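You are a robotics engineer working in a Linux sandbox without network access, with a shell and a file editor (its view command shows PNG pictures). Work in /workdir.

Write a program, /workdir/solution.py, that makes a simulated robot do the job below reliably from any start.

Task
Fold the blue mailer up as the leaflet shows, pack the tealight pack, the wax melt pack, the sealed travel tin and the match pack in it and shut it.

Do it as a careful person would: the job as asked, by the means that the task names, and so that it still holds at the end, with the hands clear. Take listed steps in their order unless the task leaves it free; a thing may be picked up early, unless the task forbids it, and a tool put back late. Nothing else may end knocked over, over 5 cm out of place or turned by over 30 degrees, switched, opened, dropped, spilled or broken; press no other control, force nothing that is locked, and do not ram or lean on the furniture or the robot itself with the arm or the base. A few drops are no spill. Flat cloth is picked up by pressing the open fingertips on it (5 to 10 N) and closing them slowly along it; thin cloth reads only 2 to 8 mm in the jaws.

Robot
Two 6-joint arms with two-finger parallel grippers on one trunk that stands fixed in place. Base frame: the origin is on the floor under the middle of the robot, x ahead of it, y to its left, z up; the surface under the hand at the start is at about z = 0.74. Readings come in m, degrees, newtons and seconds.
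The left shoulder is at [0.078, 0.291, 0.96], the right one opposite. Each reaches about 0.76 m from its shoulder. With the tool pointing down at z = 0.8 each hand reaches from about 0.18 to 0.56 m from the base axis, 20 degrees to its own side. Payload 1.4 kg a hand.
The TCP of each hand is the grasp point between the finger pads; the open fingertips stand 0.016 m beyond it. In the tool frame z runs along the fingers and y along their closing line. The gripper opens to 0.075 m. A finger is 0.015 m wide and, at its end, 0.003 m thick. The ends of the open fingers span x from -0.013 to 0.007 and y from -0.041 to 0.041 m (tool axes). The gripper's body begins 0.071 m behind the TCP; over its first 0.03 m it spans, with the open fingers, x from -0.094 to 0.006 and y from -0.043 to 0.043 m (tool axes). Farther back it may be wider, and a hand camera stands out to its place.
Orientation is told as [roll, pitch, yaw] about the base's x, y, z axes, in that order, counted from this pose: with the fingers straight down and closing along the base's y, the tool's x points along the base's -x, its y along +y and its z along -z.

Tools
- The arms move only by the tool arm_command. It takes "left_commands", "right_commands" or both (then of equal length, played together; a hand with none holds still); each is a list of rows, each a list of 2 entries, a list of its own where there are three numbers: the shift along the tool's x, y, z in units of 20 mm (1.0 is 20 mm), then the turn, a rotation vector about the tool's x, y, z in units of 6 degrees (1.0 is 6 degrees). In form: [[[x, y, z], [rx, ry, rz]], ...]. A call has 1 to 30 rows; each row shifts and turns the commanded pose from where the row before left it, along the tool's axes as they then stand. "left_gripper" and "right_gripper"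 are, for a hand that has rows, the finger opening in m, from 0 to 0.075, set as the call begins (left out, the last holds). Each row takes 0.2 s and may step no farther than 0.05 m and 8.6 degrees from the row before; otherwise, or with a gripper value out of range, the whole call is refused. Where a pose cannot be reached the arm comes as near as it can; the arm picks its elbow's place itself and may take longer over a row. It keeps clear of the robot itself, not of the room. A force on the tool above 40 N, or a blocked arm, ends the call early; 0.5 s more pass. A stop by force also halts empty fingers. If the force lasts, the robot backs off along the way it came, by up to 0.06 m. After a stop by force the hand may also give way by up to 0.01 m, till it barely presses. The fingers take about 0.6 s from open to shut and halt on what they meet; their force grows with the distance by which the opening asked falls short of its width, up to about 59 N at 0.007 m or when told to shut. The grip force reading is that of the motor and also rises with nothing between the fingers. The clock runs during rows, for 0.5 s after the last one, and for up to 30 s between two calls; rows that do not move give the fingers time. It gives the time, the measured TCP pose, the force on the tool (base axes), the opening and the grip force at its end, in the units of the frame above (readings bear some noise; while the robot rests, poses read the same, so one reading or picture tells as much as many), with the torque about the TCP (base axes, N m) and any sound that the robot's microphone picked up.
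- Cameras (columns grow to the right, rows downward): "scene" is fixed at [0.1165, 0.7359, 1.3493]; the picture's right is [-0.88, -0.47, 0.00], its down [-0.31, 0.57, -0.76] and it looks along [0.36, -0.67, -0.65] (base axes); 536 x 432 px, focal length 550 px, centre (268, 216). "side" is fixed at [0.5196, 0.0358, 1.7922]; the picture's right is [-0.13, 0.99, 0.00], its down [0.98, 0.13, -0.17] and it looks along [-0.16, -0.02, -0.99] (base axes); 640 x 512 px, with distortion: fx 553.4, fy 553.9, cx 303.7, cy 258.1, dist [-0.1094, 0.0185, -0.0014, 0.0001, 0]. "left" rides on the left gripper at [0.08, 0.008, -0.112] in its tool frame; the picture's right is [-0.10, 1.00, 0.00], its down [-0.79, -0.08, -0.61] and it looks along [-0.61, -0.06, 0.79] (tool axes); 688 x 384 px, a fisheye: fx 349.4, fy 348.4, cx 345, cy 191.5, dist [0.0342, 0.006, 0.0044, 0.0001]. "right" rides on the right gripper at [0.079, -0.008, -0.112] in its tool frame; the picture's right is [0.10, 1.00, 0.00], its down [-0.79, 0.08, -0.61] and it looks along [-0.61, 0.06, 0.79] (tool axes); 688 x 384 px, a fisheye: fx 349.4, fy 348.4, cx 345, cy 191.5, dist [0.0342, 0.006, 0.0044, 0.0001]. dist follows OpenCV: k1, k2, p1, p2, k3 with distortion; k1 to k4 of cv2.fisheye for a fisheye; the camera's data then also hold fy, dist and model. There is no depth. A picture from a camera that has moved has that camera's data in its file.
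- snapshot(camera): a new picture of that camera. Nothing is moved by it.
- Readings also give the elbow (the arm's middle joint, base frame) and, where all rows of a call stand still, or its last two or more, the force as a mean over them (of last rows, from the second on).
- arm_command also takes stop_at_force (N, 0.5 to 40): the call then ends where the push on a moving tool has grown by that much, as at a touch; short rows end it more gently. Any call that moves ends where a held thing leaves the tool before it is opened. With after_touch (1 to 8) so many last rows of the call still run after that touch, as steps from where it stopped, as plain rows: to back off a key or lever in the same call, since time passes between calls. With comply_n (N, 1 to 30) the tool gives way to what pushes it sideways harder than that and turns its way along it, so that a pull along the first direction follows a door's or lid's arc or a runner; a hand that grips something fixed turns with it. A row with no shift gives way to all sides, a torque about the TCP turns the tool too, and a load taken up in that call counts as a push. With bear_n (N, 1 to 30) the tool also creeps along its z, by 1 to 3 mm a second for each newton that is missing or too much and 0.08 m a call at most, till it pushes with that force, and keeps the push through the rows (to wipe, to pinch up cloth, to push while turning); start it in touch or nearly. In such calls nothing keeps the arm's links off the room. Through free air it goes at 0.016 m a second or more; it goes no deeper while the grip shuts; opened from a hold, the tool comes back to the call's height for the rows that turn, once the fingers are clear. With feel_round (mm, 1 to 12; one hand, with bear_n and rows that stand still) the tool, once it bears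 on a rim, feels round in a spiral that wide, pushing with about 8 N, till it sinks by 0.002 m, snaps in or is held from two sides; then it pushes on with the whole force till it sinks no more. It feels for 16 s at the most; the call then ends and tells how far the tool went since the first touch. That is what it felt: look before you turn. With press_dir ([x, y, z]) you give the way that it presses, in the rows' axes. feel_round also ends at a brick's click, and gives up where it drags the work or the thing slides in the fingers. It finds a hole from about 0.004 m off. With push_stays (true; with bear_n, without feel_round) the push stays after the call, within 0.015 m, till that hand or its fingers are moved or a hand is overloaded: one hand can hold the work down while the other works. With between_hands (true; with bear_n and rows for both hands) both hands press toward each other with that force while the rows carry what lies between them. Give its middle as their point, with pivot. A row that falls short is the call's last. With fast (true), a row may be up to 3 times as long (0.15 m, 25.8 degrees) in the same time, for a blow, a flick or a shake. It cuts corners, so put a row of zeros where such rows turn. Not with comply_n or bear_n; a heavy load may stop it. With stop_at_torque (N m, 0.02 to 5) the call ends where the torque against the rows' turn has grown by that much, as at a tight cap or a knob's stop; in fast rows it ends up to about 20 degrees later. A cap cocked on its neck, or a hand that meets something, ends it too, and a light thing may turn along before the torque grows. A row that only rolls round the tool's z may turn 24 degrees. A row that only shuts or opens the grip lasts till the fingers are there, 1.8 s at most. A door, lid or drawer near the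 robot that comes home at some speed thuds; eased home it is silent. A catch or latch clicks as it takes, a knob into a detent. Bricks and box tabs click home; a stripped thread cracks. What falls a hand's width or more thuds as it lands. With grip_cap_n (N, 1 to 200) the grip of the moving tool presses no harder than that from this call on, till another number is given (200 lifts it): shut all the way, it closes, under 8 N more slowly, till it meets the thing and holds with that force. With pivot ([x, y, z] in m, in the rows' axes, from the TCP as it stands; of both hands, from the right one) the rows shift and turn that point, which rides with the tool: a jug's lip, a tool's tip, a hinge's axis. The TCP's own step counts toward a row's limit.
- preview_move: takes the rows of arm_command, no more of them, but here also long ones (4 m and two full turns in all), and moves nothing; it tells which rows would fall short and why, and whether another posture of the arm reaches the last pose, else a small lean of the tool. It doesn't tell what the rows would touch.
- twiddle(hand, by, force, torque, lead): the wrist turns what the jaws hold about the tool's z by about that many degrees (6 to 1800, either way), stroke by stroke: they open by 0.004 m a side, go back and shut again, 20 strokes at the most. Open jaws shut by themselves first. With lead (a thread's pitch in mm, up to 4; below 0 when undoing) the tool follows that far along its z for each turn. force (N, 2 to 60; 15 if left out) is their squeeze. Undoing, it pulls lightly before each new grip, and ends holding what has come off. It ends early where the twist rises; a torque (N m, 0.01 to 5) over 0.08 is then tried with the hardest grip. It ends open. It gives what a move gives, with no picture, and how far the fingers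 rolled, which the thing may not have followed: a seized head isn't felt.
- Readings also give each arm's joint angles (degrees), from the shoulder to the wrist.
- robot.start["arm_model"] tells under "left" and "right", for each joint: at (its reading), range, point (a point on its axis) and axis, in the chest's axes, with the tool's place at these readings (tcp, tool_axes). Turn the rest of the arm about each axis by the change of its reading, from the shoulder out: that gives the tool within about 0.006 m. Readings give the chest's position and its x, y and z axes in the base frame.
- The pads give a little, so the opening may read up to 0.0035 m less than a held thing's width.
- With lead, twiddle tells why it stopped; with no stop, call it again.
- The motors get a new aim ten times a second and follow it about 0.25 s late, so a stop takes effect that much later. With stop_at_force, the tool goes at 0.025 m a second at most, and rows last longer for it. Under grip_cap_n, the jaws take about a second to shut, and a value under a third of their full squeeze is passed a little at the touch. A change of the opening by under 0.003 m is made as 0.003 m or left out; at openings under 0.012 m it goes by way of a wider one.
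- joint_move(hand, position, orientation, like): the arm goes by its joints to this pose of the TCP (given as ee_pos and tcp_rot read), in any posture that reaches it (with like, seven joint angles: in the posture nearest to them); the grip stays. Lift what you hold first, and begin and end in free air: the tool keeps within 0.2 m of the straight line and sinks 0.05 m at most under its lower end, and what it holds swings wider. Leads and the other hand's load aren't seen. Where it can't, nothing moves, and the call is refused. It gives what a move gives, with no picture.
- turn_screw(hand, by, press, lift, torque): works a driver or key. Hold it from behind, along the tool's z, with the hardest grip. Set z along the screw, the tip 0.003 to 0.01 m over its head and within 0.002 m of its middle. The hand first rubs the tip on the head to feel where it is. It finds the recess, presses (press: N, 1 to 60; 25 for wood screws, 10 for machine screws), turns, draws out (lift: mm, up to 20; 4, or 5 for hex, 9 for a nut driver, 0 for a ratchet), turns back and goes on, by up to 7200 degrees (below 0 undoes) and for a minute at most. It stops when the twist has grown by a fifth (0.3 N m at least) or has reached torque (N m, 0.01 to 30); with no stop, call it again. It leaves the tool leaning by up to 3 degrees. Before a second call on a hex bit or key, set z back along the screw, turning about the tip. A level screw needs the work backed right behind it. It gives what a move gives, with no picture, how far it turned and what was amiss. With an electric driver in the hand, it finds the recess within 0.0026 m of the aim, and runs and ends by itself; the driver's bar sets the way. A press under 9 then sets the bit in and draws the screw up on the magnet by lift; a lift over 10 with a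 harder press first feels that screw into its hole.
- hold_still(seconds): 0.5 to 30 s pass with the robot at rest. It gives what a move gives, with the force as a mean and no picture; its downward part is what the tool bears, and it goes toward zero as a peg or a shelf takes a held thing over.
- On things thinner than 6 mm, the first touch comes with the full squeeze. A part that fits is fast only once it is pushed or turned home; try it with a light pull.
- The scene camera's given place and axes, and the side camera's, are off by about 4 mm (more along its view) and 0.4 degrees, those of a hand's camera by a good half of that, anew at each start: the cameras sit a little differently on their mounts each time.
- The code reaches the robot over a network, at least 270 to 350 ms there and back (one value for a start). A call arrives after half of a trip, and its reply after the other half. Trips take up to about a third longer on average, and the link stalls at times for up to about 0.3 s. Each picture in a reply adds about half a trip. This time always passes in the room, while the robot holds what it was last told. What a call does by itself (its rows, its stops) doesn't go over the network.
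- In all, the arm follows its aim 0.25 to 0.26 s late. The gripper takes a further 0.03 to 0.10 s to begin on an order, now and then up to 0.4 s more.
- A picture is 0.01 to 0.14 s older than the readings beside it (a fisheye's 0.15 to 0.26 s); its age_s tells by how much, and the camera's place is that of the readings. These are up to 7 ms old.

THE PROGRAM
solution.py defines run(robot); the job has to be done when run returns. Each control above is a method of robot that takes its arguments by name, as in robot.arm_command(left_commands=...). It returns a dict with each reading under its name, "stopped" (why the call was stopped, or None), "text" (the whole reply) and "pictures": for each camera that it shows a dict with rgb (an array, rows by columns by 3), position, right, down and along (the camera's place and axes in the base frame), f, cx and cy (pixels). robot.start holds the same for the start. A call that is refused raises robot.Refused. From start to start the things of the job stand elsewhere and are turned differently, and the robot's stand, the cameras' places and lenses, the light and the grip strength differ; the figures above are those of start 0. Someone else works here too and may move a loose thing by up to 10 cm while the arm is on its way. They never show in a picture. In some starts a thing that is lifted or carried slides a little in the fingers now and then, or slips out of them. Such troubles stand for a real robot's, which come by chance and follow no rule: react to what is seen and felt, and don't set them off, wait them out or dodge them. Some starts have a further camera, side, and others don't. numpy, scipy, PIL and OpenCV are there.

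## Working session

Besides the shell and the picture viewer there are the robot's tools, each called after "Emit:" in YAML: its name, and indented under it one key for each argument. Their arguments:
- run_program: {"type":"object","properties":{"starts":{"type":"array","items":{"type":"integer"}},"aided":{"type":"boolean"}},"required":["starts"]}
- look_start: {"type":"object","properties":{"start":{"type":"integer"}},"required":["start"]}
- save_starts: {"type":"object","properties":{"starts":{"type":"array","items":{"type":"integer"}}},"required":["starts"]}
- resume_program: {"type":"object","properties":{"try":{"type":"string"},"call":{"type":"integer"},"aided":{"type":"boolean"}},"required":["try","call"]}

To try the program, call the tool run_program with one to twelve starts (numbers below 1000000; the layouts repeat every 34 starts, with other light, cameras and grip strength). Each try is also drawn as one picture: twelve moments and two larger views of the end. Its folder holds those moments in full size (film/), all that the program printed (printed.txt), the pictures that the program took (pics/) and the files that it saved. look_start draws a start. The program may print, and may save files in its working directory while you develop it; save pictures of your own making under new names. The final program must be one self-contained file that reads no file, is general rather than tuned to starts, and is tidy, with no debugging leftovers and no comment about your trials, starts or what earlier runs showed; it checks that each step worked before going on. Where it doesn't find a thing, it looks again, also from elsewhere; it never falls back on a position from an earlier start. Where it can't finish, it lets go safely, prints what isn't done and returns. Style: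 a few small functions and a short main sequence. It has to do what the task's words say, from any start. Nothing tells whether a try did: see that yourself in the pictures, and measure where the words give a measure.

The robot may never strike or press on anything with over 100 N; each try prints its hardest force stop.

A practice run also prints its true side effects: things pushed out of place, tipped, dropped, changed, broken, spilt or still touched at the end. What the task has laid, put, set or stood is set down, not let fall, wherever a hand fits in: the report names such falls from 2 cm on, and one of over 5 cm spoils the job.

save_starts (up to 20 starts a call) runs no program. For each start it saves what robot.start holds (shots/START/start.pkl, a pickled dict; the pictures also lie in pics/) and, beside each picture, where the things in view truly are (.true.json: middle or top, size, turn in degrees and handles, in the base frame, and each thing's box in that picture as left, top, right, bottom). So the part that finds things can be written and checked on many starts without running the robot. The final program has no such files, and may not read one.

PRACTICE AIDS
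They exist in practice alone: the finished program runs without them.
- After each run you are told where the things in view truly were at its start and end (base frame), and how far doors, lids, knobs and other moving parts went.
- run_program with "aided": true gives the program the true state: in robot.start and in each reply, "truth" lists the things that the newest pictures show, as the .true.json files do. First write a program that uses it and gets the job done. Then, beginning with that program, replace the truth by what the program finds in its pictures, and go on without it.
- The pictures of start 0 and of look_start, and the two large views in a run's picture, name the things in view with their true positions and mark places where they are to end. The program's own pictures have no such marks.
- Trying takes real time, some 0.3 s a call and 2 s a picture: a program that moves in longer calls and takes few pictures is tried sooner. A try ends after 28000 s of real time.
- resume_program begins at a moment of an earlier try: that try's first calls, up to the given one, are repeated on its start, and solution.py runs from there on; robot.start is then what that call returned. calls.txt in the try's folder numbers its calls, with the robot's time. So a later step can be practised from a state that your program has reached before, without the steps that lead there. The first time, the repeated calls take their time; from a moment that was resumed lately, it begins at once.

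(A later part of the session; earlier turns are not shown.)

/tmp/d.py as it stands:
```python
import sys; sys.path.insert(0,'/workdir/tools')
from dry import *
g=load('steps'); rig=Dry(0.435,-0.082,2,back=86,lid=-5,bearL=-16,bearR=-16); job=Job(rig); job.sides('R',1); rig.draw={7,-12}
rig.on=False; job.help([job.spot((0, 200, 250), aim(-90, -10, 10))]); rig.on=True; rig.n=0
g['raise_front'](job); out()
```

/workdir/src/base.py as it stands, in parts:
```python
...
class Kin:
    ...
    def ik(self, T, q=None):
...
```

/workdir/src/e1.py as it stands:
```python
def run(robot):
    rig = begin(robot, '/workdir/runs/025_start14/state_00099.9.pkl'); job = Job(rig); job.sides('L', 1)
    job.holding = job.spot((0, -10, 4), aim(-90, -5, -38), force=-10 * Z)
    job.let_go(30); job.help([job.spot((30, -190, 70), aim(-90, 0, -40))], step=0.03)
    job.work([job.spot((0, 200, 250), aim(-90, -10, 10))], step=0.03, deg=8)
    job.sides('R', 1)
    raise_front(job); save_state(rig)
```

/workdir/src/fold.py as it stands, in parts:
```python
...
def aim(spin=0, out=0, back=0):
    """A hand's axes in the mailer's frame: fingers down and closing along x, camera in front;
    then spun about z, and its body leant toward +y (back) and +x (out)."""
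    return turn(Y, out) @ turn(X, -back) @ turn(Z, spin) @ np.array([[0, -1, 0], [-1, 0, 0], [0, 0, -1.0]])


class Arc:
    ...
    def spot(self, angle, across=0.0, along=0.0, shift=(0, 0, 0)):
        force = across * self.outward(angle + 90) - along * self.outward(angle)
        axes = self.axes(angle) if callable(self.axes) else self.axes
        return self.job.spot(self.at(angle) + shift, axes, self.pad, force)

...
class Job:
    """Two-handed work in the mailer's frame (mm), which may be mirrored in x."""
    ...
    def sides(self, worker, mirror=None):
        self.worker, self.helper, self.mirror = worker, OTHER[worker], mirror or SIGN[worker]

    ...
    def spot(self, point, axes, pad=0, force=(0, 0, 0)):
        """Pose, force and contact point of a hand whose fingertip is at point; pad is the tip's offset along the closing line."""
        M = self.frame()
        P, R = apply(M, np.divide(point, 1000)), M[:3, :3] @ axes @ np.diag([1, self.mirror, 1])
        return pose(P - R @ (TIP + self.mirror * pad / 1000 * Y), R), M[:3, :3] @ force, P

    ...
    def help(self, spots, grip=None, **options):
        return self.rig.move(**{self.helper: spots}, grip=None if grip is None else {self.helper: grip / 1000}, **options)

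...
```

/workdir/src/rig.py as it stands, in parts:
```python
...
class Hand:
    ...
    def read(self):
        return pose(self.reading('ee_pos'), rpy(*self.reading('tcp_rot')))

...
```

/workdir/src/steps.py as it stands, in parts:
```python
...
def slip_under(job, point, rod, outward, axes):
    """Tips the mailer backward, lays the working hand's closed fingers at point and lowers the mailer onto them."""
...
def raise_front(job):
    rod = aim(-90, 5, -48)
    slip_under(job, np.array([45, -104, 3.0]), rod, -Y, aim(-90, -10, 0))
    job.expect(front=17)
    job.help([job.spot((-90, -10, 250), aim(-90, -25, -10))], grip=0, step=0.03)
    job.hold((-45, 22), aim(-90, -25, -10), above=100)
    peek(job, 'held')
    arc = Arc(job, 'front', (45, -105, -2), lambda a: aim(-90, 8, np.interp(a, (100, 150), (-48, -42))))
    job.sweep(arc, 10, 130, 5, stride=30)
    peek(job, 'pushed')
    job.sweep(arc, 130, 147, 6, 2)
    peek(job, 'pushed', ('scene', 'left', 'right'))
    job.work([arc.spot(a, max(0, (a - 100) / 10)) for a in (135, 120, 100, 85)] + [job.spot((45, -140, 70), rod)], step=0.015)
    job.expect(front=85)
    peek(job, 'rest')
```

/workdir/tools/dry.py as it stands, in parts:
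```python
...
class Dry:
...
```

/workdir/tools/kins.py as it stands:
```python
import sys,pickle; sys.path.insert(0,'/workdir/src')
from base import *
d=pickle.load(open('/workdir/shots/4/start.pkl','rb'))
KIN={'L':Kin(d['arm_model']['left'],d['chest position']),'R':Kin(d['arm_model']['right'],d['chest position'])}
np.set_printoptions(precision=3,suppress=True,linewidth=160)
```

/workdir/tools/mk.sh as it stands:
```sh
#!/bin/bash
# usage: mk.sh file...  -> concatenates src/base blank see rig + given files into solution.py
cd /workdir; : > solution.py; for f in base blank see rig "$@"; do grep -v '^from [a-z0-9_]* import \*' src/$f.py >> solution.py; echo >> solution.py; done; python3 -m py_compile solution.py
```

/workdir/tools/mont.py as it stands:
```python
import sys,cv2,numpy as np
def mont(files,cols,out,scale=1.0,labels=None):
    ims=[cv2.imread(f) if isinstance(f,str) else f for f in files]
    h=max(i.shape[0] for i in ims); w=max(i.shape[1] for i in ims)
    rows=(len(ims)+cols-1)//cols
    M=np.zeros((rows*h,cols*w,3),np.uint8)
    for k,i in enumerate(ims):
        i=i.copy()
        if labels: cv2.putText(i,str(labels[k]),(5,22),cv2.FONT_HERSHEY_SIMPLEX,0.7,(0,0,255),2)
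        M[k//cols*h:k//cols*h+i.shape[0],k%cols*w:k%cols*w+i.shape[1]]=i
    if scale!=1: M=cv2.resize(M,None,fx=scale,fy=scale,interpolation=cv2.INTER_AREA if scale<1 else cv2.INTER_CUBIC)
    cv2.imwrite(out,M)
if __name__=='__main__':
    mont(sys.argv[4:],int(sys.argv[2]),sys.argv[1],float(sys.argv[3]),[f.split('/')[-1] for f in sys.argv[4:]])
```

```bash
cd /workdir; cat tools/model.py; cat tools/logs.py; cat tools/tab.py; python3 tools/tab.py; ls runs | tail -12; ls start0/pics
```

```text
import sys; sys.path.insert(0,'/workdir/tools'); sys.path.insert(0,'/workdir/src')
from kins import *
from blank import *
from scipy.spatial import ConvexHull, cKDTree
def boxv(x,y,z): return np.array([[a,b,c] for a in x for b in y for c in z],float)
def cyl(a,b,r,n=10):
    a,b=np.array(a,float),np.array(b,float); d=unit(b-a); u=unit(np.cross(d,[.3,.5,.8])); v=np.cross(d,u)
    return np.array([p+r*(np.cos(t)*u+np.sin(t)*v) for p in (a,b) for t in np.arange(n)*2*np.pi/n])
SECT=[(16,-6,2.5),(-10,-31,7.5),(-30,-50,15),(-50,-70,26),(-58,-78,29),(-72,-80,29)]
def hand_parts(w,h='L'):
    w=w*1000; P=[]
    for s in (-1,1):
        for (z0,x0,t0),(z1,x1,t1) in zip(SECT,SECT[1:]):
            P.append(('f%+d'%s,np.vstack([boxv((x0,7),(s*w/2,s*(w/2+t0)),(z0,)),boxv((x1,7),(s*w/2,s*(w/2+t1)),(z1,))])))
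    P.append(('rail',boxv((-94,7),(-45,45),(-100,-71))))
    P.append(('motor',cyl((-44,0,-100),(-44,0,-170),30)))
    y=8 if h=='L' else -8
    P.append(('rod',cyl((-15,0,-128),(85,y,-121),5,6)))
    P.append(('cam',boxv((-12,12),(-12,12),(-12,12))@turn([0,1,0],37).T+[87,y,-121]))
    return [(n,v/1000) for n,v in P]
def arm_parts(h,T,w,q0=None):
    K=KIN[h]; q,m=K.ik(T,q0); F,pts,ax=K.fk(q)
    P=[(n,apply(T,v)) for n,v in hand_parts(w,h)]
    wc=apply(T,[-0.044,0,-0.166])
    P.append(('j6',cyl(wc-0.03*unit(pts[4]-wc),pts[4]+0.04*unit(pts[4]-wc),0.033)))
    P.append(('j5',cyl(pts[3]-0.038*ax[3],pts[3]+0.038*ax[3],0.035)))
    P.append(('j56',cyl(pts[3],pts[4],0.033)))
    P.append(('fore',cyl(pts[2],pts[3],0.038)))
    P.append(('upper',cyl(pts[1],pts[2],0.042)))
    return P,q,m
def mailer_parts(M,ang):
    Ps=panel_poses(ang); out=[]
    for n,(_,_,_,o) in PANELS.items():
        v=np.array([[x/1000,y/1000,z] for x,y in o for z in (0,CARD)])
        out.append((n,apply(M@Ps[n],v)))
    return out
def gjk(A,B):
    # distance between convex hulls (Gilbert's algorithm with small QP)
    from scipy.optimize import nnls
    S=[A[0]-B[0]]; v=S[0]
    for _ in range(30):
        p=A[np.argmin(A@v)]-B[np.argmax(B@v)]
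        if v@v-v@p<1e-9+1e-3*(v@v): break
        S.append(p); W=np.array(S)
        l,_=nnls(np.vstack([W.T*100,np.ones(len(W))*10]),[0,0,0,10]); l/=l.sum()
        v=l@W; S=[s for s,k in zip(S,l) if k>1e-9]
        if v@v<1e-10: return 0.0
    return float(np.linalg.norm(v))
def clearance(P,Q,limit=0.04,skip=()):
    out={}
    for n,a in P:
        lo,hi=a.min(0),a.max(0)
        for m,b in Q:
            if (n,m) in skip: continue
            if np.linalg.norm(np.maximum(0,np.maximum(lo-b.max(0),b.min(0)-hi)))>limit: continue
            d=gjk(a,b)
            if d<limit: out[n,m]=min(out.get((n,m),1),d)
    return sorted((round(d*1000),k[0],k[1]) for k,d in out.items())
def lowest(P): 
    return sorted((round((v[:,2].min()-0.74)*1000),n) for n,v in P if not n.startswith('f') )[0]
def render(groups,view,centre,scale=1400,size=(520,440)):
    az,el=np.radians(view); d=np.array([np.cos(el)*np.cos(az),np.cos(el)*np.sin(az),-np.sin(el)])
    r=np.array([np.sin(az),-np.cos(az),0]); dn=np.cross(d,r); B=np.array([r,dn,d])
    W,H=size; img=np.full((H,W,3),235,np.uint8); zb=np.full((H,W),9.,np.float32)
    for parts,col in groups:
        for n,v in parts:
            try: hull=ConvexHull(v)
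            except Exception: continue
            c=(v-centre)@B.T; uv=c[:,:2]*scale+[W/2,H/2]
            for tri,eq in zip(hull.simplices,hull.equations):
                nn=B@eq[:3]
                if nn[2]>-1e-3: continue
                t=uv[tri]; x0,y0=np.maximum(np.floor(t.min(0)).astype(int),0); x1,y1=np.minimum(np.ceil(t.max(0)).astype(int)+1,[W,H])
                if x1<=x0 or y1<=y0: continue
                m=np.zeros((y1-y0,x1-x0),np.uint8); cv2.fillConvexPoly(m,np.round((t-[x0,y0])*16).astype(np.int32),1,shift=4)
                X,Y=np.meshgrid(np.arange(x0,x1),np.arange(y0,y1))
                z=c[tri[0],2]-(nn[0]*(X-t[0,0])+nn[1]*(Y-t[0,1]))/scale/nn[2]
                z=np.clip(z,c[tri,2].min(),c[tri,2].max())
                k=(m>0)&(z<zb[y0:y1,x0:x1]); zb[y0:y1,x0:x1][k]=z[k]
                img[y0:y1,x0:x1][k]=np.array(col)*(0.55+0.45*abs(nn@unit([.4,.5,.75])))
    e=(np.abs(cv2.Laplacian(np.minimum(zb,1),cv2.CV_32F))>0.004); img[e]=img[e]//2
    return img
def check(M,ang,L=None,R=None,wl=0,wr=0,show=None,views=((0,35),(90,5),(0,89)),quiet=False):
    G=[(mailer_parts(M,ang),(230,150,70))]; A={}; s=''
    for h,T,w,col in (('L',L,wl,(90,200,90)),('R',R,wr,(90,90,230))):
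        if T is None: continue
        P,q,m=arm_parts(h,T,w); A[h]=P; G.append((P,col))
        s+=f" {h}: m{m:.0f} low{lowest(P)} {[c for c in clearance(P,G[0][0],0.012)][:6]}"
    if len(A)==2: s+=f" LR {clearance(A['L'],A['R'])[:3]}"
    if not quiet: print(s.replace("'",""))
    ims=[render(G,v,M[:3,3]+[0,0,0.07]) for v in views] if show is not None else None
    if show is not None: show+=ims
    return s
TIP=np.array([0.001,0,0.016])
def at(M,p,R,s=0,w=0):
    return pose(apply(M,np.array(p)/1000.)-R@(TIP+[0,s*w/2,0]),R)
from mont import mont
import sys,glob,pickle; sys.path.insert(0,'/workdir/src'); sys.path.insert(0,'/workdir/tools')
from base import *
from mont import mont
def lastrun(): return sorted(glob.glob('/workdir/runs/*'))[-1]
def logs(run=None):
    if run is None: run=lastrun()
    elif isinstance(run,int): run=glob.glob('/workdir/runs/%03d_*'%run)[0]
    return [pickle.load(open(f,'rb')) for f in sorted(glob.glob(run+'/log_*.pkl'))]
if __name__=='__main__':
    a=sys.argv
    L=logs(int(a[1]) if a[1]!='-' else None)
    idx=[int(x) for x in a[4].split(',')] if len(a)>4 else range(1,len(L)+1)
    mont([L[i-1]['pic']['rgb'][...,::-1] for i in idx],int(a[2]),'/workdir/view/a.png',float(a[3]),[f"{i} {L[i-1]['tag']}" for i in idx])
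import json,glob,pickle,numpy as np
for s in range(34):
    T={}
    for f in glob.glob(f'shots/{s}/pics/*.true.json'):
        for t in json.load(open(f))['things']: T[t['name']]=t
    d=pickle.load(open(f'shots/{s}/start.pkl','rb'))
    m=T['blue mailer']
    o=f"{s:2d} M {m['centre']} {m['size']} {m['yaw']:5.0f} in {T['blue mailer inside']['size']}"
    for n in ['tealight pack','wax melt pack','sealed travel tin','match pack']:
        t=T.get(n)
        o+=f" | {t['centre'][:2]} {t['yaw']:.0f} {[int(x*1000) for x in t['size']]}" if t else ' | -'
    print(o, 'side' in d['pictures'])
names=set()
for f in glob.glob('shots/*/pics/*.true.json'):
    for t in json.load(open(f))['things']: names.add(t['name'])
print(sorted(names))
 0 M [0.363, 0.011, 0.741] [0.186, 0.118, 0.003]   -43 in [0.142, 0.091] | [0.249, 0.328] -103 [82, 42, 19] | [0.353, 0.337] 24 [75, 40, 18] | [0.365, -0.22] 72 [50, 50, 21] | [0.401, -0.306] -26 [56, 36, 17] True
 1 M [0.404, 0.16, 0.741] [0.186, 0.118, 0.003]   165 in [0.142, 0.091] | [0.368, 0.424] -6 [82, 42, 19] | [0.461, 0.346] -92 [75, 40, 18] | [0.395, -0.284] 174 [50, 50, 21] | [0.491, -0.186] -36 [56, 36, 17] True
 2 M [0.312, -0.066, 0.741] [0.186, 0.118, 0.003]  -109 in [0.142, 0.091] | [0.271, 0.24] -80 [82, 42, 19] | [0.51, 0.255] -25 [75, 40, 18] | [0.273, -0.382] -158 [50, 50, 21] | [0.598, -0.283] -77 [56, 36, 17] True
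 3 M [0.454, -0.006, 0.741] [0.186, 0.118, 0.003]   -91 in [0.142, 0.091] | [0.342, 0.173] 23 [82, 42, 19] | [0.633, 0.259] -49 [75, 40, 18] | [0.413, -0.314] -1 [50, 50, 21] | [0.582, -0.28] 88 [56, 36, 17] True
 4 M [0.426, 0.05, 0.741] [0.186, 0.118, 0.003]   -88 in [0.142, 0.091] | [0.369, 0.321] 16 [82, 42, 19] | [0.477, 0.34] -47 [75, 40, 18] | [0.514, -0.243] -172 [50, 50, 21] | [0.483, -0.314] -15 [56, 36, 17] True
 5 M [0.448, 0.083, 0.741] [0.186, 0.118, 0.003]   -98 in [0.142, 0.091] | [0.516, 0.393] -166 [82, 42, 19] | [0.364, 0.372] -122 [75, 40, 18] | [0.518, -0.334] -115 [50, 50, 21] | [0.423, -0.184] 142 [56, 36, 17] True
 6 M [0.387, 0.045, 0.741] [0.186, 0.118, 0.003]    32 in [0.142, 0.091] | [0.316, 0.408] -76 [82, 42, 19] | [0.457, 0.42] 178 [75, 40, 18] | [0.224, -0.147] 100 [50, 50, 21] | [0.429, -0.24] -46 [56, 36, 17] True
 7 M [0.429, 0.11, 0.741] [0.186, 0.118, 0.003]  -119 in [0.142, 0.091] | [0.348, 0.393] -66 [82, 42, 19] | [0.631, 0.334] -49 [75, 40, 18] | [0.519, -0.223] 86 [50, 50, 21] | [0.7, -0.176] -47 [56, 36, 17] True
 8 M [0.379, 0.016, 0.741] [0.186, 0.118, 0.003]   151 in [0.142, 0.091] | [0.56, 0.225] 84 [82, 42, 19] | [0.478, 0.338] 137 [75, 40, 18] | [0.572, -0.278] 31 [50, 50, 21] | [0.321, -0.416] 123 [56, 36, 17] True
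 9 M [0.388, -0.082, 0.741] [0.186, 0.118, 0.003]  -102 in [0.142, 0.091] | [0.548, 0.188] -55 [82, 42, 19] | [0.518, 0.333] -175 [75, 40, 18] | [0.693, -0.228] 172 [50, 50, 21] | [0.526, -0.31] 34 [56, 36, 17] True
10 M [0.482, 0.005, 0.741] [0.186, 0.118, 0.003]  -178 in [0.142, 0.091] | [0.348, 0.245] 92 [82, 42, 19] | [0.483, 0.232] -18 [75, 40, 18] | [0.334, -0.394] 42 [50, 50, 21] | [0.428, -0.357] 165 [56, 36, 17] True
11 M [0.422, -0.116, 0.741] [0.186, 0.118, 0.003]    -1 in [0.142, 0.091] | [0.351, 0.283] 172 [82, 42, 19] | [0.283, 0.164] -119 [75, 40, 18] | [0.34, -0.34] 129 [50, 50, 21] | [0.246, -0.329] 150 [56, 36, 17] True
12 M [0.402, -0.084, 0.741] [0.186, 0.118, 0.003]  -104 in [0.142, 0.091] | [0.554, 0.3] -154 [82, 42, 19] | [0.563, 0.183] 58 [75, 40, 18] | [0.53, -0.317] 14 [50, 50, 21] | [0.537, -0.404] -26 [56, 36, 17] True
13 M [0.372, -0.021, 0.741] [0.186, 0.118, 0.003]   -80 in [0.142, 0.091] | [0.356, 0.316] 169 [82, 42, 19] | [0.514, 0.309] 70 [75, 40, 18] | [0.486, -0.399] -78 [50, 50, 21] | [0.567, -0.309] -77 [56, 36, 17] True
14 M [0.435, -0.082, 0.741] [0.186, 0.118, 0.003]     2 in [0.142, 0.091] | [0.445, 0.307] 145 [82, 42, 19] | [0.692, 0.286] -147 [75, 40, 18] | [0.583, -0.344] 106 [50, 50, 21] | [0.487, -0.296] 131 [56, 36, 17] True
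15 M [0.332, 0.031, 0.741] [0.186, 0.118, 0.003]   -70 in [0.142, 0.091] | [0.26, 0.362] -40 [82, 42, 19] | [0.499, 0.404] -24 [75, 40, 18] | [0.223, -0.194] 177 [50, 50, 21] | [0.513, -0.137] 132 [56, 36, 17] True
16 M [0.335, 0.03, 0.741] [0.186, 0.118, 0.003]  -164 in [0.142, 0.091] | [0.5, 0.22] 154 [82, 42, 19] | [0.303, 0.316] 153 [75, 40, 18] | [0.207, -0.175] 63 [50, 50, 21] | [0.45, -0.28] -137 [56, 36, 17] True
17 M [0.467, 0.113, 0.741] [0.186, 0.118, 0.003]   143 in [0.142, 0.091] | [0.328, 0.418] -115 [82, 42, 19] | [0.485, 0.424] -109 [75, 40, 18] | [0.529, -0.127] 118 [50, 50, 21] | [0.51, -0.228] -20 [56, 36, 17] True
18 M [0.344, 0.045, 0.741] [0.186, 0.118, 0.003]    42 in [0.142, 0.091] | [0.3, 0.426] 59 [82, 42, 19] | [0.381, 0.293] -101 [75, 40, 18] | [0.248, -0.209] -7 [50, 50, 21] | [0.459, -0.222] -156 [56, 36, 17] True
19 M [0.397, 0.087, 0.741] [0.186, 0.118, 0.003]  -106 in [0.142, 0.091] | [0.344, 0.455] -151 [82, 42, 19] | [0.518, 0.357] -31 [75, 40, 18] | [0.404, -0.272] -46 [50, 50, 21] | [0.581, -0.243] -83 [56, 36, 17] True
20 M [0.376, -0.058, 0.741] [0.186, 0.118, 0.003]   -92 in [0.142, 0.091] | [0.576, 0.241] 143 [82, 42, 19] | [0.363, 0.236] 89 [75, 40, 18] | [0.611, -0.248] -15 [50, 50, 21] | [0.514, -0.335] 168 [56, 36, 17] True
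21 M [0.433, -0.039, 0.741] [0.186, 0.118, 0.003]    24 in [0.142, 0.091] | [0.564, 0.302] -95 [82, 42, 19] | [0.317, 0.356] 90 [75, 40, 18] | [0.384, -0.351] -119 [50, 50, 21] | [0.347, -0.261] 64 [56, 36, 17] True
22 M [0.482, -0.111, 0.741] [0.186, 0.118, 0.003]    40 in [0.142, 0.091] | [0.39, 0.343] -53 [82, 42, 19] | [0.536, 0.276] 137 [75, 40, 18] | [0.385, -0.356] -143 [50, 50, 21] | [0.662, -0.305] 161 [56, 36, 17] True
23 M [0.432, -0.011, 0.741] [0.186, 0.118, 0.003]   -21 in [0.142, 0.091] | [0.401, 0.392] -154 [82, 42, 19] | [0.31, 0.289] -103 [75, 40, 18] | [0.303, -0.325] -39 [50, 50, 21] | [0.367, -0.197] -7 [56, 36, 17] True
24 M [0.361, 0.126, 0.741] [0.186, 0.118, 0.003]   -79 in [0.142, 0.091] | [0.409, 0.443] 90 [82, 42, 19] | [0.562, 0.382] -36 [75, 40, 18] | [0.437, -0.214] -43 [50, 50, 21] | [0.516, -0.064] -24 [56, 36, 17] True
25 M [0.457, 0.11, 0.741] [0.186, 0.118, 0.003]   -88 in [0.142, 0.091] | [0.566, 0.313] 149 [82, 42, 19] | [0.371, 0.403] 166 [75, 40, 18] | [0.634, -0.186] -155 [50, 50, 21] | [0.487, -0.231] -86 [56, 36, 17] True
26 M [0.469, -0.128, 0.741] [0.186, 0.118, 0.003]  -142 in [0.142, 0.091] | [0.427, 0.141] -77 [82, 42, 19] | [0.62, 0.143] -128 [75, 40, 18] | [0.395, -0.505] -86 [50, 50, 21] | [0.541, -0.435] -177 [56, 36, 17] True
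27 M [0.465, -0.037, 0.741] [0.186, 0.118, 0.003]  -107 in [0.142, 0.091] | [0.529, 0.236] -172 [82, 42, 19] | [0.635, 0.189] -111 [75, 40, 18] | [0.582, -0.395] -132 [50, 50, 21] | [0.583, -0.275] -89 [56, 36, 17] True
28 M [0.436, 0.157, 0.741] [0.186, 0.118, 0.003]   -96 in [0.142, 0.091] | [0.309, 0.392] 171 [82, 42, 19] | [0.387, 0.495] 122 [75, 40, 18] | [0.377, -0.121] -56 [50, 50, 21] | [0.341, -0.215] 155 [56, 36, 17] True
29 M [0.316, 0.024, 0.741] [0.186, 0.118, 0.003]  -106 in [0.142, 0.091] | [0.594, 0.351] -153 [82, 42, 19] | [0.469, 0.274] -169 [75, 40, 18] | [0.406, -0.231] -178 [50, 50, 21] | [0.39, -0.353] 70 [56, 36, 17] True
30 M [0.452, 0.168, 0.741] [0.186, 0.118, 0.003]    84 in [0.142, 0.091] | [0.293, 0.424] -20 [82, 42, 19] | [0.402, 0.448] 103 [75, 40, 18] | [0.352, -0.204] 91 [50, 50, 21] | [0.505, -0.139] -87 [56, 36, 17] True
31 M [0.341, -0.089, 0.741] [0.186, 0.118, 0.003]   -69 in [0.142, 0.091] | [0.437, 0.295] 21 [82, 42, 19] | [0.296, 0.184] -72 [75, 40, 18] | [0.397, -0.4] 99 [50, 50, 21] | [0.577, -0.253] -173 [56, 36, 17] True
32 M [0.421, 0.066, 0.741] [0.186, 0.118, 0.003]   -76 in [0.142, 0.091] | [0.406, 0.35] 8 [82, 42, 19] | [0.667, 0.337] -18 [75, 40, 18] | [0.644, -0.295] -88 [50, 50, 21] | [0.588, -0.166] -105 [56, 36, 17] True
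33 M [0.382, -0.031, 0.741] [0.186, 0.118, 0.003]   -95 in [0.142, 0.091] | [0.513, 0.181] 111 [82, 42, 19] | [0.499, 0.31] -130 [75, 40, 18] | [0.462, -0.268] 171 [50, 50, 21] | [0.518, -0.418] -172 [56, 36, 17] True
['blue mailer', 'blue mailer back wall', 'blue mailer front wall', 'blue mailer inside', 'blue mailer left back ear', 'blue mailer left front ear', 'blue mailer left inner wall', 'blue mailer left lid wing', 'blue mailer left outer wall', 'blue mailer left wall top', 'blue mailer lid', 'blue mailer right back ear', 'blue mailer right front ear', 'blue mailer right inner wall', 'blue mailer right lid wing', 'blue mailer right outer wall', 'blue mailer right wall top', 'blue mailer tuck flap', 'blue votive cup', 'green votive cup', 'match pack', 'red votive cup', 'sealed travel tin', 'tealight pack', 'wax melt pack', 'white votive cup']
017_start13
018_start13
019_start13
020_start4
021_start4
022_start14
023_start14
024_start14
025_start14
026_start14
027_start14
028_start14
000_left.json
000_left.png
000_right.json
000_right.png
000_scene.json
000_scene.png
000_side.json
000_side.png
```

View /workdir/start0/pics/000_scene.png

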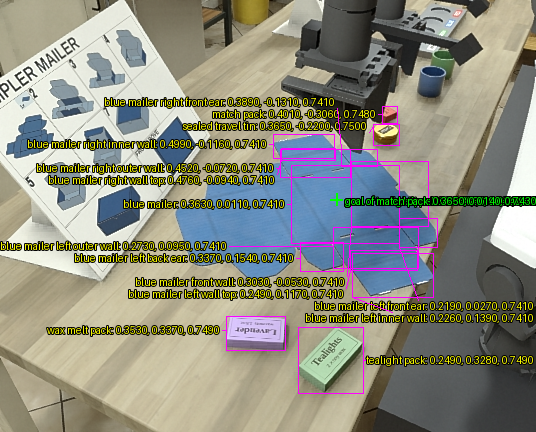

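View /workdir/start0/pics/000_side.png

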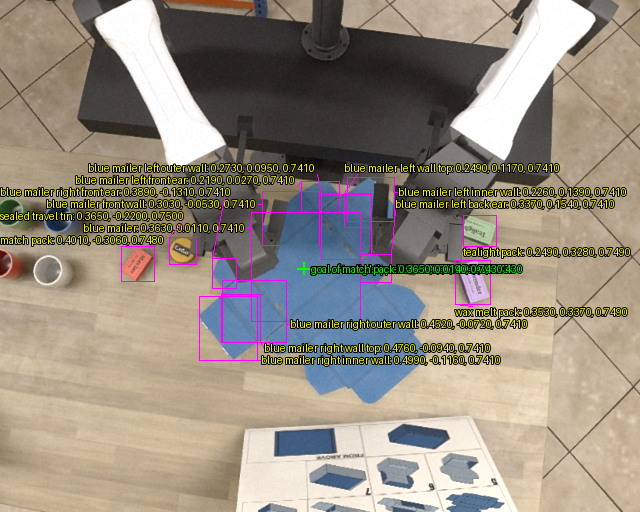

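```bash
cd /workdir; cat > /tmp/s.py <<'EOF'
import sys; sys.path.insert(0,'/workdir/tools')
from dry import *
rig=Dry(0.435,-0.082,2,back=86,lid=-5,bearL=-16,bearR=-16); job=Job(rig); job.sides('R',1)
K=KIN['L']
for s in (-120,-90,-60):
  for o in (0,-20,-35,-50,-65):
    row=[]
    for b in (0,20,40):
        r=[]
        for p in ((0,70,260),(0,70,200),(0,180,160),(-90,-10,230),(-45,22,120)):
            r.append(round(K.ik(job.spot(p,aim(s,o,b))[0])[1]))
        row.append(r)
    print(s,o,row)
EOF
python3 /tmp/s.py
```

```text
-120 0 [[-99, -99, 8, -99, -99], [-99, 5, 25, 6, 31], [21, 36, 39, 43, 57]]
-120 -20 [[-99, 11, 37, -99, 27], [25, 40, 53, 33, 57], [48, 61, 56, 61, 68]]
-120 -35 [[20, 36, 58, 13, 45], [47, 60, 57, 49, 73], [66, 67, 49, 70, 56]]
-120 -50 [[45, 49, 55, 32, 45], [69, 66, 42, 57, 60], [62, 53, 35, 58, 46]]
-120 -65 [[37, 37, 41, 27, 31], [60, 52, 28, 44, 50], [49, 42, 24, 48, 35]]
-90 0 [[-99, -99, 10, -99, -99], [-99, 10, 26, 13, 34], [24, 38, 39, 46, 56]]
-90 -20 [[-99, 15, 38, -99, 30], [27, 42, 54, 36, 59], [49, 63, 55, 64, 67]]
-90 -35 [[24, 38, 59, 18, 49], [49, 62, 56, 52, 69], [68, 66, 50, 67, 55]]
-90 -50 [[47, 51, 52, 35, 46], [70, 63, 41, 58, 57], [62, 53, 37, 56, 45]]
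-90 -65 [[39, 39, 37, 28, 33], [58, 49, 27, 46, 47], [49, 42, 25, 46, 34]]
-60 0 [[-99, -99, 13, -99, 7], [-5, 17, 28, 19, 39], [28, 41, 41, 39, 47]]
-60 -20 [[2, 21, 41, 6, 35], [31, 45, 56, 40, 47], [53, 58, 53, 44, 50]]
-60 -35 [[28, 42, 59, 24, 38], [52, 57, 53, 43, 49], [62, 62, 49, 49, 52]]
-60 -50 [[50, 50, 47, 31, 40], [61, 58, 38, 48, 51], [59, 50, 36, 52, 42]]
-60 -65 [[40, 40, 33, 28, 33], [53, 45, 25, 48, 42], [47, 40, 26, 42, 31]]
```

```bash
cd /workdir; python3 - <<'EOF'
import re
s=open('src/steps.py').read()
s=s.replace("rod = aim(-90, 5, -48)\n    slip_under(job, np.array([45, -104, 3.0]), rod, -Y, aim(-90, -10, 0))","rod = aim(-90, 0, -45)\n    slip_under(job, np.array([45, -104, 3.0]), rod, -Y, aim(-90, -40, 0))")
s=s.replace("job.help([job.spot((-90, -10, 250), aim(-90, -25, -10))], grip=0, step=0.03)","job.help([job.spot((-60, 40, 255), aim(-90, -45, 0)), job.spot((-90, 0, 200), aim(-90, -45, -5))], grip=0, step=0.03)")
s=s.replace("aim(-90, 8, np.interp(a, (100, 150), (-48, -42)))","aim(-90, np.interp(a, (20, 80), (0, 8)), np.interp(a, (100, 150), (-45, -42)))")
open('src/steps.py','w').write(s)
s=open('src/e1.py').read()
s=s.replace("job.spot((0, 200, 250), aim(-90, -10, 10))","job.spot((0, 160, 250), aim(-90, -40, 10))")
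open('src/e1.py','w').write(s)
EOF
sed -i 's/job.spot((0, 200, 250), aim(-90, -10, 10))/job.spot((0, 160, 250), aim(-90, -40, 10))/' /tmp/d.py; python3 /tmp/d.py
```

```text
 1 slip_under:52 
 2 slip_under:53 L tuck:f=0(@1)
 3 slip_under:55 R front:f=0(@2)
 4 slip_under:56 L tuck:f=0(@2)
 5 raise_front:64 
 6 raise_front:65 
 7 raise_front:65 L base:f=0(@1)
 8 raise_front:68 L base:f=0(@0) R front:f=0(@0)
 9 raise_front:68 L base:f=0(@0) R front:f=2(@0) cmdLR=45(rail/f+1@1)
10 raise_front:68 L base:f=0(@0) R fearR:f=8(@1) R front:f=0(@0) cmdLR=43(rail/f+1@0)
11 raise_front:68 L base:f=0(@0) LR=38(j6/cam@1) R fearR:f=4(@1) R front:f=0(@0) cmdLR=29(j6/cam@1)
12 raise_front:70 L base:f=0(@0) L front:f=12(@0) LR=32(j6/cam@1) R front:f=0(@0) cmdLR=30(j6/cam@1)
13 raise_front:72 L base:f=0(@0) LR=35(j6/cam@0) R front:f=10(@0) cmdLR=29(j6/cam@0)
```

```bash
cd /workdir; tools/mk.sh dev fold steps e1; echo ok
```

```text
ok
```

Emit:
resume_program:
  try: "025_start14"
  call: 56
  aided: true

```text
start 14: the program ran to its end; ended at 154 s after 33 calls; force stops 0; side effects: sampler box is still touched; picture: runs/029_start14/film.png
truly, at the start (base frame, m): blue mailer middle [0.435, -0.082, 0.741], turned 2.0 degrees; tealight pack middle [0.445, 0.307, 0.749], turned 145.0 degrees; blue mailer inside top [0.435, -0.078, 0.743], turned 2.0 degrees; wax melt pack middle [0.692, 0.286, 0.749], turned -147.0 degrees; sealed travel tin middle [0.583, -0.344, 0.75], turned 106.0 degrees; match pack middle [0.487, -0.296, 0.748], turned 131.0 degrees; blue votive cup middle [0.39, -0.51, 0.766], turned -90.0 degrees; green votive cup middle [0.39, -0.61, 0.766], turned -90.0 degrees; white votive cup middle [0.49, -0.51, 0.766], turned -90.0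 degrees; red votive cup middle [0.49, -0.61, 0.766], turned -90.0 degrees; blue mailer left lid wing middle [0.325, 0.09, 0.741], turned to 0.0 degrees (shut 90.0, open 0.0); blue mailer left back ear middle [0.316, 0.001, 0.741], turned to 0.0 degrees (shut 90.0, open 0.0); blue mailer lid middle [0.429, 0.093, 0.741], turned to -0.0 degrees (shut 90.0, open 0.0); blue mailer left inner wall middle [0.249, -0.089, 0.741], turned to -0.0 degrees (shut 90.0, open 0.0); blue mailer left wall top middle [0.281, -0.088, 0.741], turned to -0.0 degrees (shut 90.0, open 0.0); blue mailer tuck flap middle [0.426, 0.175, 0.741], turned to -0.0 degrees (shut 90.0, open 0.0)
truly, at the end (base frame, m): blue mailer middle [0.435, -0.053, 0.741], turned 14.0 degrees; tealight pack middle [0.445, 0.307, 0.749], turned 145.0 degrees; blue mailer inside top [0.434, -0.049, 0.743], turned 14.0 degrees; wax melt pack middle [0.692, 0.286, 0.749], turned -147.0 degrees; sealed travel tin middle [0.583, -0.344, 0.75], turned 106.0 degrees; match pack middle [0.56, -0.277, 0.748], turned 130.0 degrees; blue mailer left outer wall middle [0.317, -0.083, 0.742], turned to 0.1 degrees (shut 90.0, open 0.0); blue mailer back wall middle [0.419, 0.013, 0.769], turned to 72.5 degrees (shut 90.0, open 0.0); blue mailer left back ear middle [0.306, -0.011, 0.766], turned to -11.6 degrees (shut 90.0, open 0.0); blue mailer front wall middle [0.456, -0.133, 0.757], turned to 33.6 degrees (shut 90.0, open 0.0); blue mailer left wall top middle [0.285, -0.091, 0.742], turned to -0.0 degrees (shut 90.0, open 0.0); blue mailer left front ear middle [0.343, -0.161, 0.757], turned to 0.0 degrees (shut 90.0, open 0.0); blue mailer left inner wall middle [0.254, -0.099, 0.742], turned to -0.0 degrees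 (shut 90.0, open 0.0); blue mailer lid middle [0.411, 0.043, 0.85], turned to -5.3 degrees (shut 90.0, open 0.0); blue mailer left lid wing middle [0.311, 0.018, 0.851], turned to 0.0 degrees (shut 90.0, open 0.0); blue mailer right front ear middle [0.568, -0.104, 0.757], turned to 0.0 degrees (shut 90.0, open 0.0)
truly, parts that move: blue mailer left lid wing turns from 90 (shut) to 0 (open) degrees: 0 at the start, 0 to 0 on the way, 0 at the end; blue mailer left back ear turns from 90 (shut) to 0 (open) degrees: 0 at the start, -35.6 to 0 on the way, -11.6 at the end; blue mailer lid turns from 90 (shut) to 0 (open) degrees: -0 at the start, -32.5 to 23.5 on the way, -5.3 at the end; blue mailer left inner wall turns from 90 (shut) to 0 (open) degrees: -0 at the start, -0 to -0 on the way, -0 at the end; blue mailer left wall top turns from 90 (shut) to 0 (open) degrees: -0 at the start, -0 to -0 on the way, -0 at the end; blue mailer tuck flap turns from 90 (shut) to 0 (open) degrees: -0 at the start, -0 to 1.4 on the way, 1.4 at the end; blue mailer back wall turns from 90 (shut) to 0 (open) degrees: -0 at the start, -0 to 148.8 on the way, 72.5 at the end; blue mailer right back ear turns from 90 (shut) to 0 (open) degrees: 0 at the start, -35.6 to 0 on the way, -11.5 at the end
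  #1 tipped M[435 -75 761] y2.0 t17 lid=-5 back=72 bearL=-12 bearR=-12
  #2 lowered M[435 -76 744] y2.0 t3 lid=-5
  #3 held M[435 -74 741] y2.0 t0 front=7 back=72 bearL=-12 lid=-5
 129.3 front 40>36.5 T5.1     | R [ 51.3 -99.1  26.7] F[-2.1  2.2  4.6] w0.0
 130.9 front 70>72.0 T4.1     | R [ 51.9 -76.4  44. ] F[-1.7  3.5  2.3] w0.0
 132.5 front 100>95.4 T4.0    | R [ 52.3 -58.   43.4] F[-1.2  4.1  0.2] w0.0
 134.1 front 130>122.1 T4.7   | R [ 52.8 -44.   29.3] F[-1.1  4.8 -1.1] w0.0
 135.3 front 130>125.9 T4.3   | R [ 52.8 -42.9  27.1] F[-1.4  4.6 -0.7] w0.0
 136.6 front 130>125.9 T3.9   | R [ 52.5 -42.8  27.2] F[-1.4  4.2 -0.5] w0.0
 137.8 front 130>126.1 T3.5   | R [ 52.2 -42.7  27.2] F[-1.3  4.  -0.2] w0.0
 139.0 front 130>127.0 T3.0   | R [ 52.6 -42.8  26.3] F[-1.2  3.7  0.1] w0.0
 140.2 front 130>127.5 T2.5   | R [ 53.2 -42.7  25.8] F[-1.3  3.3  0.5] w0.0
  #4 pushed M[436 -52 741] y14.0 t0 front=59 back=72 bearL=-12 lid=-5
 142.4 front 147>126.1 T8.8   | R [ 55.4 -45.1  23.4] F[-0.5  5.9 -7. ] w0.0
 143.9 front 147>124.7 T11.6  | R [ 55.7 -46.2  22.8] F[-0.1  8.  -9.3] w0.0
 145.3 front 147>123.0 T14.3  | R [ 56.2 -47.1  22.8] F[  0.2   9.8 -11.8] w0.0
 146.7 front 147>122.5 T16.5  | R [ 56.6 -47.4  22.7] F[  0.3  11.2 -14. ] w0.0
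 148.1 front 147>121.5 T18.2  | R [ 57.1 -48.   22.5] F[  0.2  12.4 -15.8] w0.0
  #5 pushed M[436 -52 741] y15.0 t0 front=57 back=72 bearL=-12 lid=-5
  #8 rest M[435 -53 741] y14.0 t0 back=72 bearL=-12 front=34 lid=-5
STATE 153.3
```

```bash
cd /workdir; python3 tools/logs.py - 3 1.0 1,2,3,4,5,8
```

```text
(no output)
```

View /workdir/view/a.png

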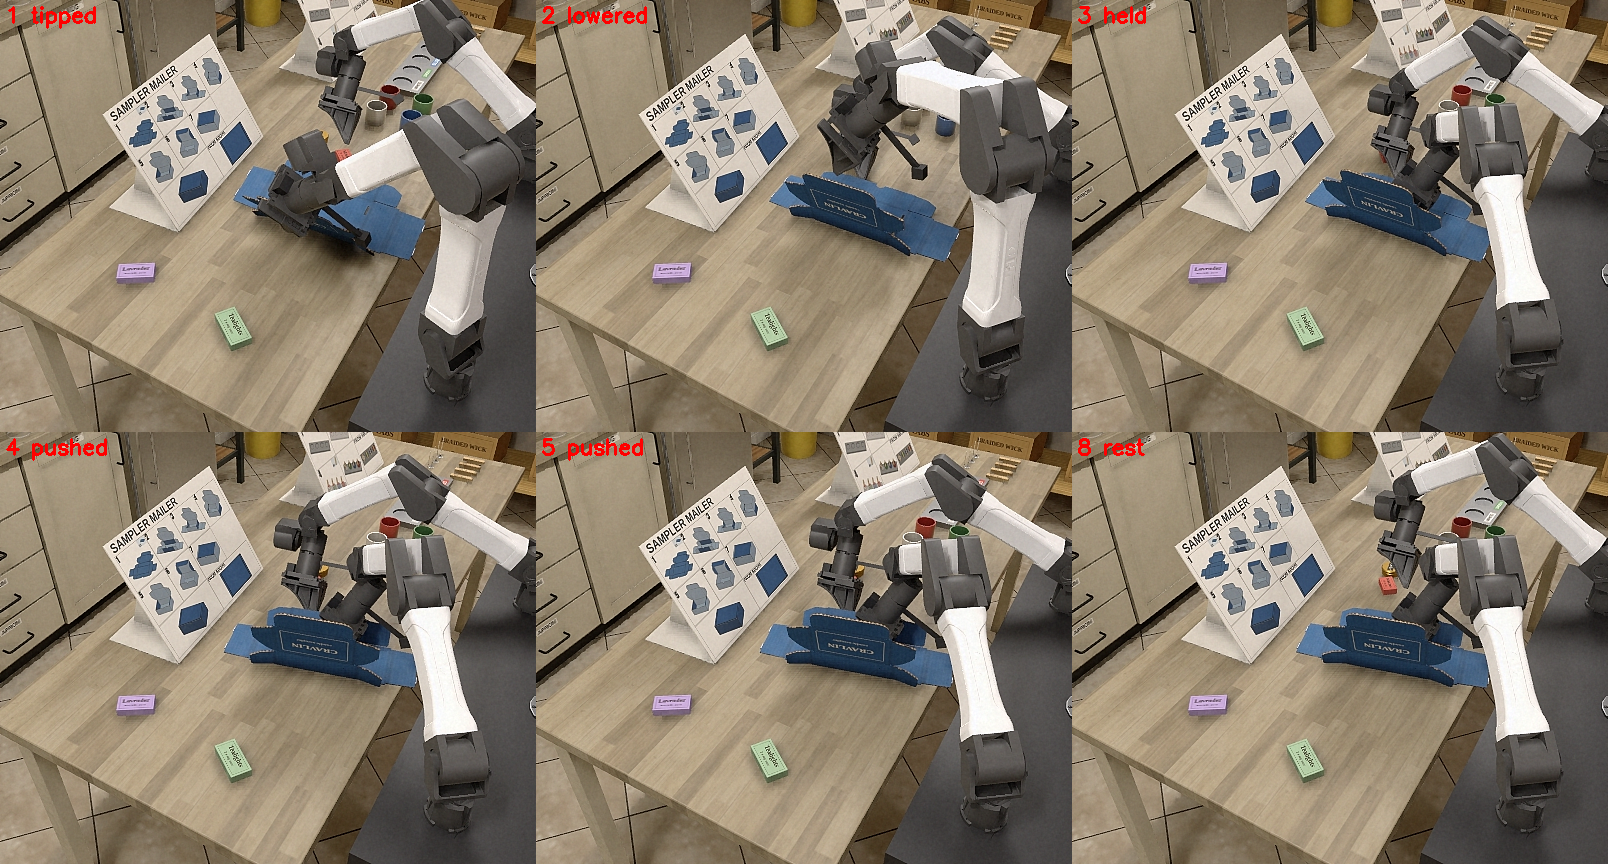

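```bash
cd /workdir
sed -i 's/job.hold((-45, 22), aim(-90, -25, -10), above=100)/job.hold((-45, 22), aim(-90, -25, -10), 18, above=100)/' src/steps.py; python3 /tmp/d.py; tools/mk.sh dev fold steps e1; grep -n . runs/029_start14/calls.txt | sed -n 55,75p | cut -c1-150
```

```text
 1 slip_under:52 
 2 slip_under:53 L tuck:f=0(@1)
 3 slip_under:55 R front:f=0(@2)
 4 slip_under:56 L tuck:f=0(@2)
 5 raise_front:64 
 6 raise_front:65 
 7 raise_front:65 L base:f=0(@1)
 8 raise_front:68 L base:f=0(@0) R front:f=0(@0)
 9 raise_front:68 L base:f=0(@0) R front:f=2(@0)
10 raise_front:68 L base:f=0(@0) R fearR:f=8(@1) R front:f=0(@0)
11 raise_front:68 L base:f=0(@0) LR=38(j6/cam@1) R fearR:f=4(@1) R front:f=0(@0) cmdLR=42(j6/cam@1)
12 raise_front:70 L base:f=0(@0) L front:f=12(@0) LR=32(j6/cam@1) R front:f=0(@0) cmdLR=42(j6/cam@1)
13 raise_front:72 L base:f=0(@0) LR=35(j6/cam@0) R front:f=10(@0) cmdLR=42(j6/cam@0)
55:55 99.9 s arm_command
56:56 100.2 s snapshot
57:57 102.3 s arm_command
58:58 104.5 s arm_command
59:59 106.7 s arm_command
60:60 108.1 s arm_command
61:61 112.1 s arm_command
62:62 112.3 s snapshot
63:63 115.0 s arm_command
64:64 118.6 s arm_command
65:65 119.0 s snapshot
66:66 121.5 s arm_command
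67:67 123.1 s arm_command
68:68 126.3 s arm_command
69:69 126.6 s snapshot
70:70 129.3 s arm_command
71:71 130.9 s arm_command
72:72 132.5 s arm_command
73:73 134.1 s arm_command
74:74 135.3 s arm_command
75:75 136.6 s arm_command
```

Emit:
resume_program:
  try: "025_start14"
  call: 56
  aided: true

```text
start 14: the program ran to its end; ended at 146 s after 27 calls; force stops 0; side effects: sampler box is still touched; picture: runs/030_start14/film.png
truly, at the start (base frame, m): blue mailer middle [0.435, -0.082, 0.741], turned 2.0 degrees; tealight pack middle [0.445, 0.307, 0.749], turned 145.0 degrees; blue mailer inside top [0.435, -0.078, 0.743], turned 2.0 degrees; wax melt pack middle [0.692, 0.286, 0.749], turned -147.0 degrees; sealed travel tin middle [0.583, -0.344, 0.75], turned 106.0 degrees; match pack middle [0.487, -0.296, 0.748], turned 131.0 degrees; blue votive cup middle [0.39, -0.51, 0.766], turned -90.0 degrees; green votive cup middle [0.39, -0.61, 0.766], turned -90.0 degrees; white votive cup middle [0.49, -0.51, 0.766], turned -90.0 degrees; red votive cup middle [0.49, -0.61, 0.766], turned -90.0 degrees; blue mailer left lid wing middle [0.325, 0.09, 0.741], turned to 0.0 degrees (shut 90.0, open 0.0); blue mailer left back ear middle [0.316, 0.001, 0.741], turned to 0.0 degrees (shut 90.0, open 0.0); blue mailer lid middle [0.429, 0.093, 0.741], turned to -0.0 degrees (shut 90.0, open 0.0); blue mailer left inner wall middle [0.249, -0.089, 0.741], turned to -0.0 degrees (shut 90.0, open 0.0); blue mailer left wall top middle [0.281, -0.088, 0.741], turned to -0.0 degrees (shut 90.0, open 0.0); blue mailer tuck flap middle [0.426, 0.175, 0.741], turned to -0.0 degrees (shut 90.0, open 0.0)
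truly, at the end (base frame, m): blue mailer middle [0.435, -0.074, 0.741], turned 2.0 degrees; tealight pack middle [0.445, 0.307, 0.749], turned 145.0 degrees; blue mailer inside top [0.435, -0.07, 0.743], turned 2.0 degrees; wax melt pack middle [0.692, 0.286, 0.749], turned -147.0 degrees; sealed travel tin middle [0.583, -0.344, 0.75], turned 106.0 degrees; match pack middle [0.56, -0.277, 0.748], turned 130.0 degrees; blue mailer left outer wall middle [0.313, -0.079, 0.742], turned to 0.1 degrees (shut 90.0, open 0.0); blue mailer back wall middle [0.433, -0.006, 0.769], turned to 71.8 degrees (shut 90.0, open 0.0); blue mailer front wall middle [0.438, -0.138, 0.77], turned to 80.6 degrees (shut 90.0, open 0.0); blue mailer left back ear middle [0.317, -0.006, 0.766], turned to -11.5 degrees (shut 90.0, open 0.0); blue mailer left front ear middle [0.322, -0.143, 0.769], turned to -1.2 degrees (shut 90.0, open 0.0); blue mailer left wall top middle [0.28, -0.08, 0.742], turned to -0.0 degrees (shut 90.0, open 0.0); blue mailer right front ear middle [0.554, -0.134, 0.769], turned to -1.2 degrees (shut 90.0, open 0.0); blue mailer lid middle [0.431, 0.026, 0.849], turned to -5.4 degrees (shut 90.0, open 0.0); blue mailer left inner wall middle [0.249, -0.082, 0.742], turned to -0.0 degrees (shut 90.0, open 0.0); blue mailer left lid wing middle [0.328, 0.022, 0.85], turned to 0.0 degrees (shut 90.0, open 0.0)
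truly, parts that move: blue mailer left lid wing turns from 90 (shut) to 0 (open) degrees: 0 at the start, 0 to 0 on the way, 0 at the end; blue mailer left back ear turns from 90 (shut) to 0 (open) degrees: 0 at the start, -16.3 to 0 on the way, -11.5 at the end; blue mailer lid turns from 90 (shut) to 0 (open) degrees: -0 at the start, -5.4 to -0 on the way, -5.4 at the end; blue mailer left inner wall turns from 90 (shut) to 0 (open) degrees: -0 at the start, -0 to -0 on the way, -0 at the end; blue mailer left wall top turns from 90 (shut) to 0 (open) degrees: -0 at the start, -0 to -0 on the way, -0 at the end; blue mailer tuck flap turns from 90 (shut) to 0 (open) degrees: -0 at the start, -0 to 1.4 on the way, 1.4 at the end; blue mailer front wall turns from 90 (shut) to 0 (open) degrees: 0.1 at the start, 0 to 139.2 on the way, 80.6 at the end; blue mailer back wall turns from 90 (shut) to 0 (open) degrees: 85.9 at the start, 71.8 to 85.9 on the way, 71.8 at the end
  #1 tipped M[435 -75 761] y2.0 t17 lid=-5 back=72 bearL=-12 bearR=-12
  #2 lowered M[436 -76 745] y2.0 t3 lid=-5
  #3 held M[435 -75 741] y2.0 t0 front=8 back=72 bearL=-12 lid=-5
 130.2 front 40>38.1 T4.7     | R [  44.7 -100.2   29.1] F[-0.4  3.4  3.4] w0.0
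 131.8 front 70>70.3 T4.8     | R [ 45.5 -78.5  45.7] F[-0.1  4.6  1.3] w0.0
 133.4 front 100>100.3 T4.8   | R [ 46.6 -53.7  49.4] F[-0.2  4.7 -0.9] w0.0
 135.1 front 130>131.9 T4.3   | R [ 44.2 -28.4  40.7] F[ 0.3  3.1 -3. ] w0.0
  #4 pushed M[435 -74 741] y2.0 t0 front=125 back=72 bearL=-12 lid=-5
 137.3 front 147>142.3 T7.2   | R [ 45.1 -23.3  33.1] F[ 0.7  2.7 -7.3] w0.0
 138.5 front 147>143.2 T8.3   | R [ 45.3 -22.7  32.6] F[ 0.7  3.4 -8. ] w0.0
 139.7 front 147>144.9 T8.9   | R [ 45.2 -21.8  31.5] F[ 0.7  3.6 -8.5] w0.0
 141.0 front 147>145.7 T9.2   | R [ 45.7 -21.4  30.9] F[ 0.7  3.7 -8.8] w0.0
  #5 pushed M[435 -74 741] y2.0 t0 front=139 fearR=-9 back=72 fearL=-9 bearL=-12 bearR=-12
  #8 rest M[435 -74 741] y2.0 t0 back=72 front=81 bearL=-12 lid=-5
STATE 145.9
```

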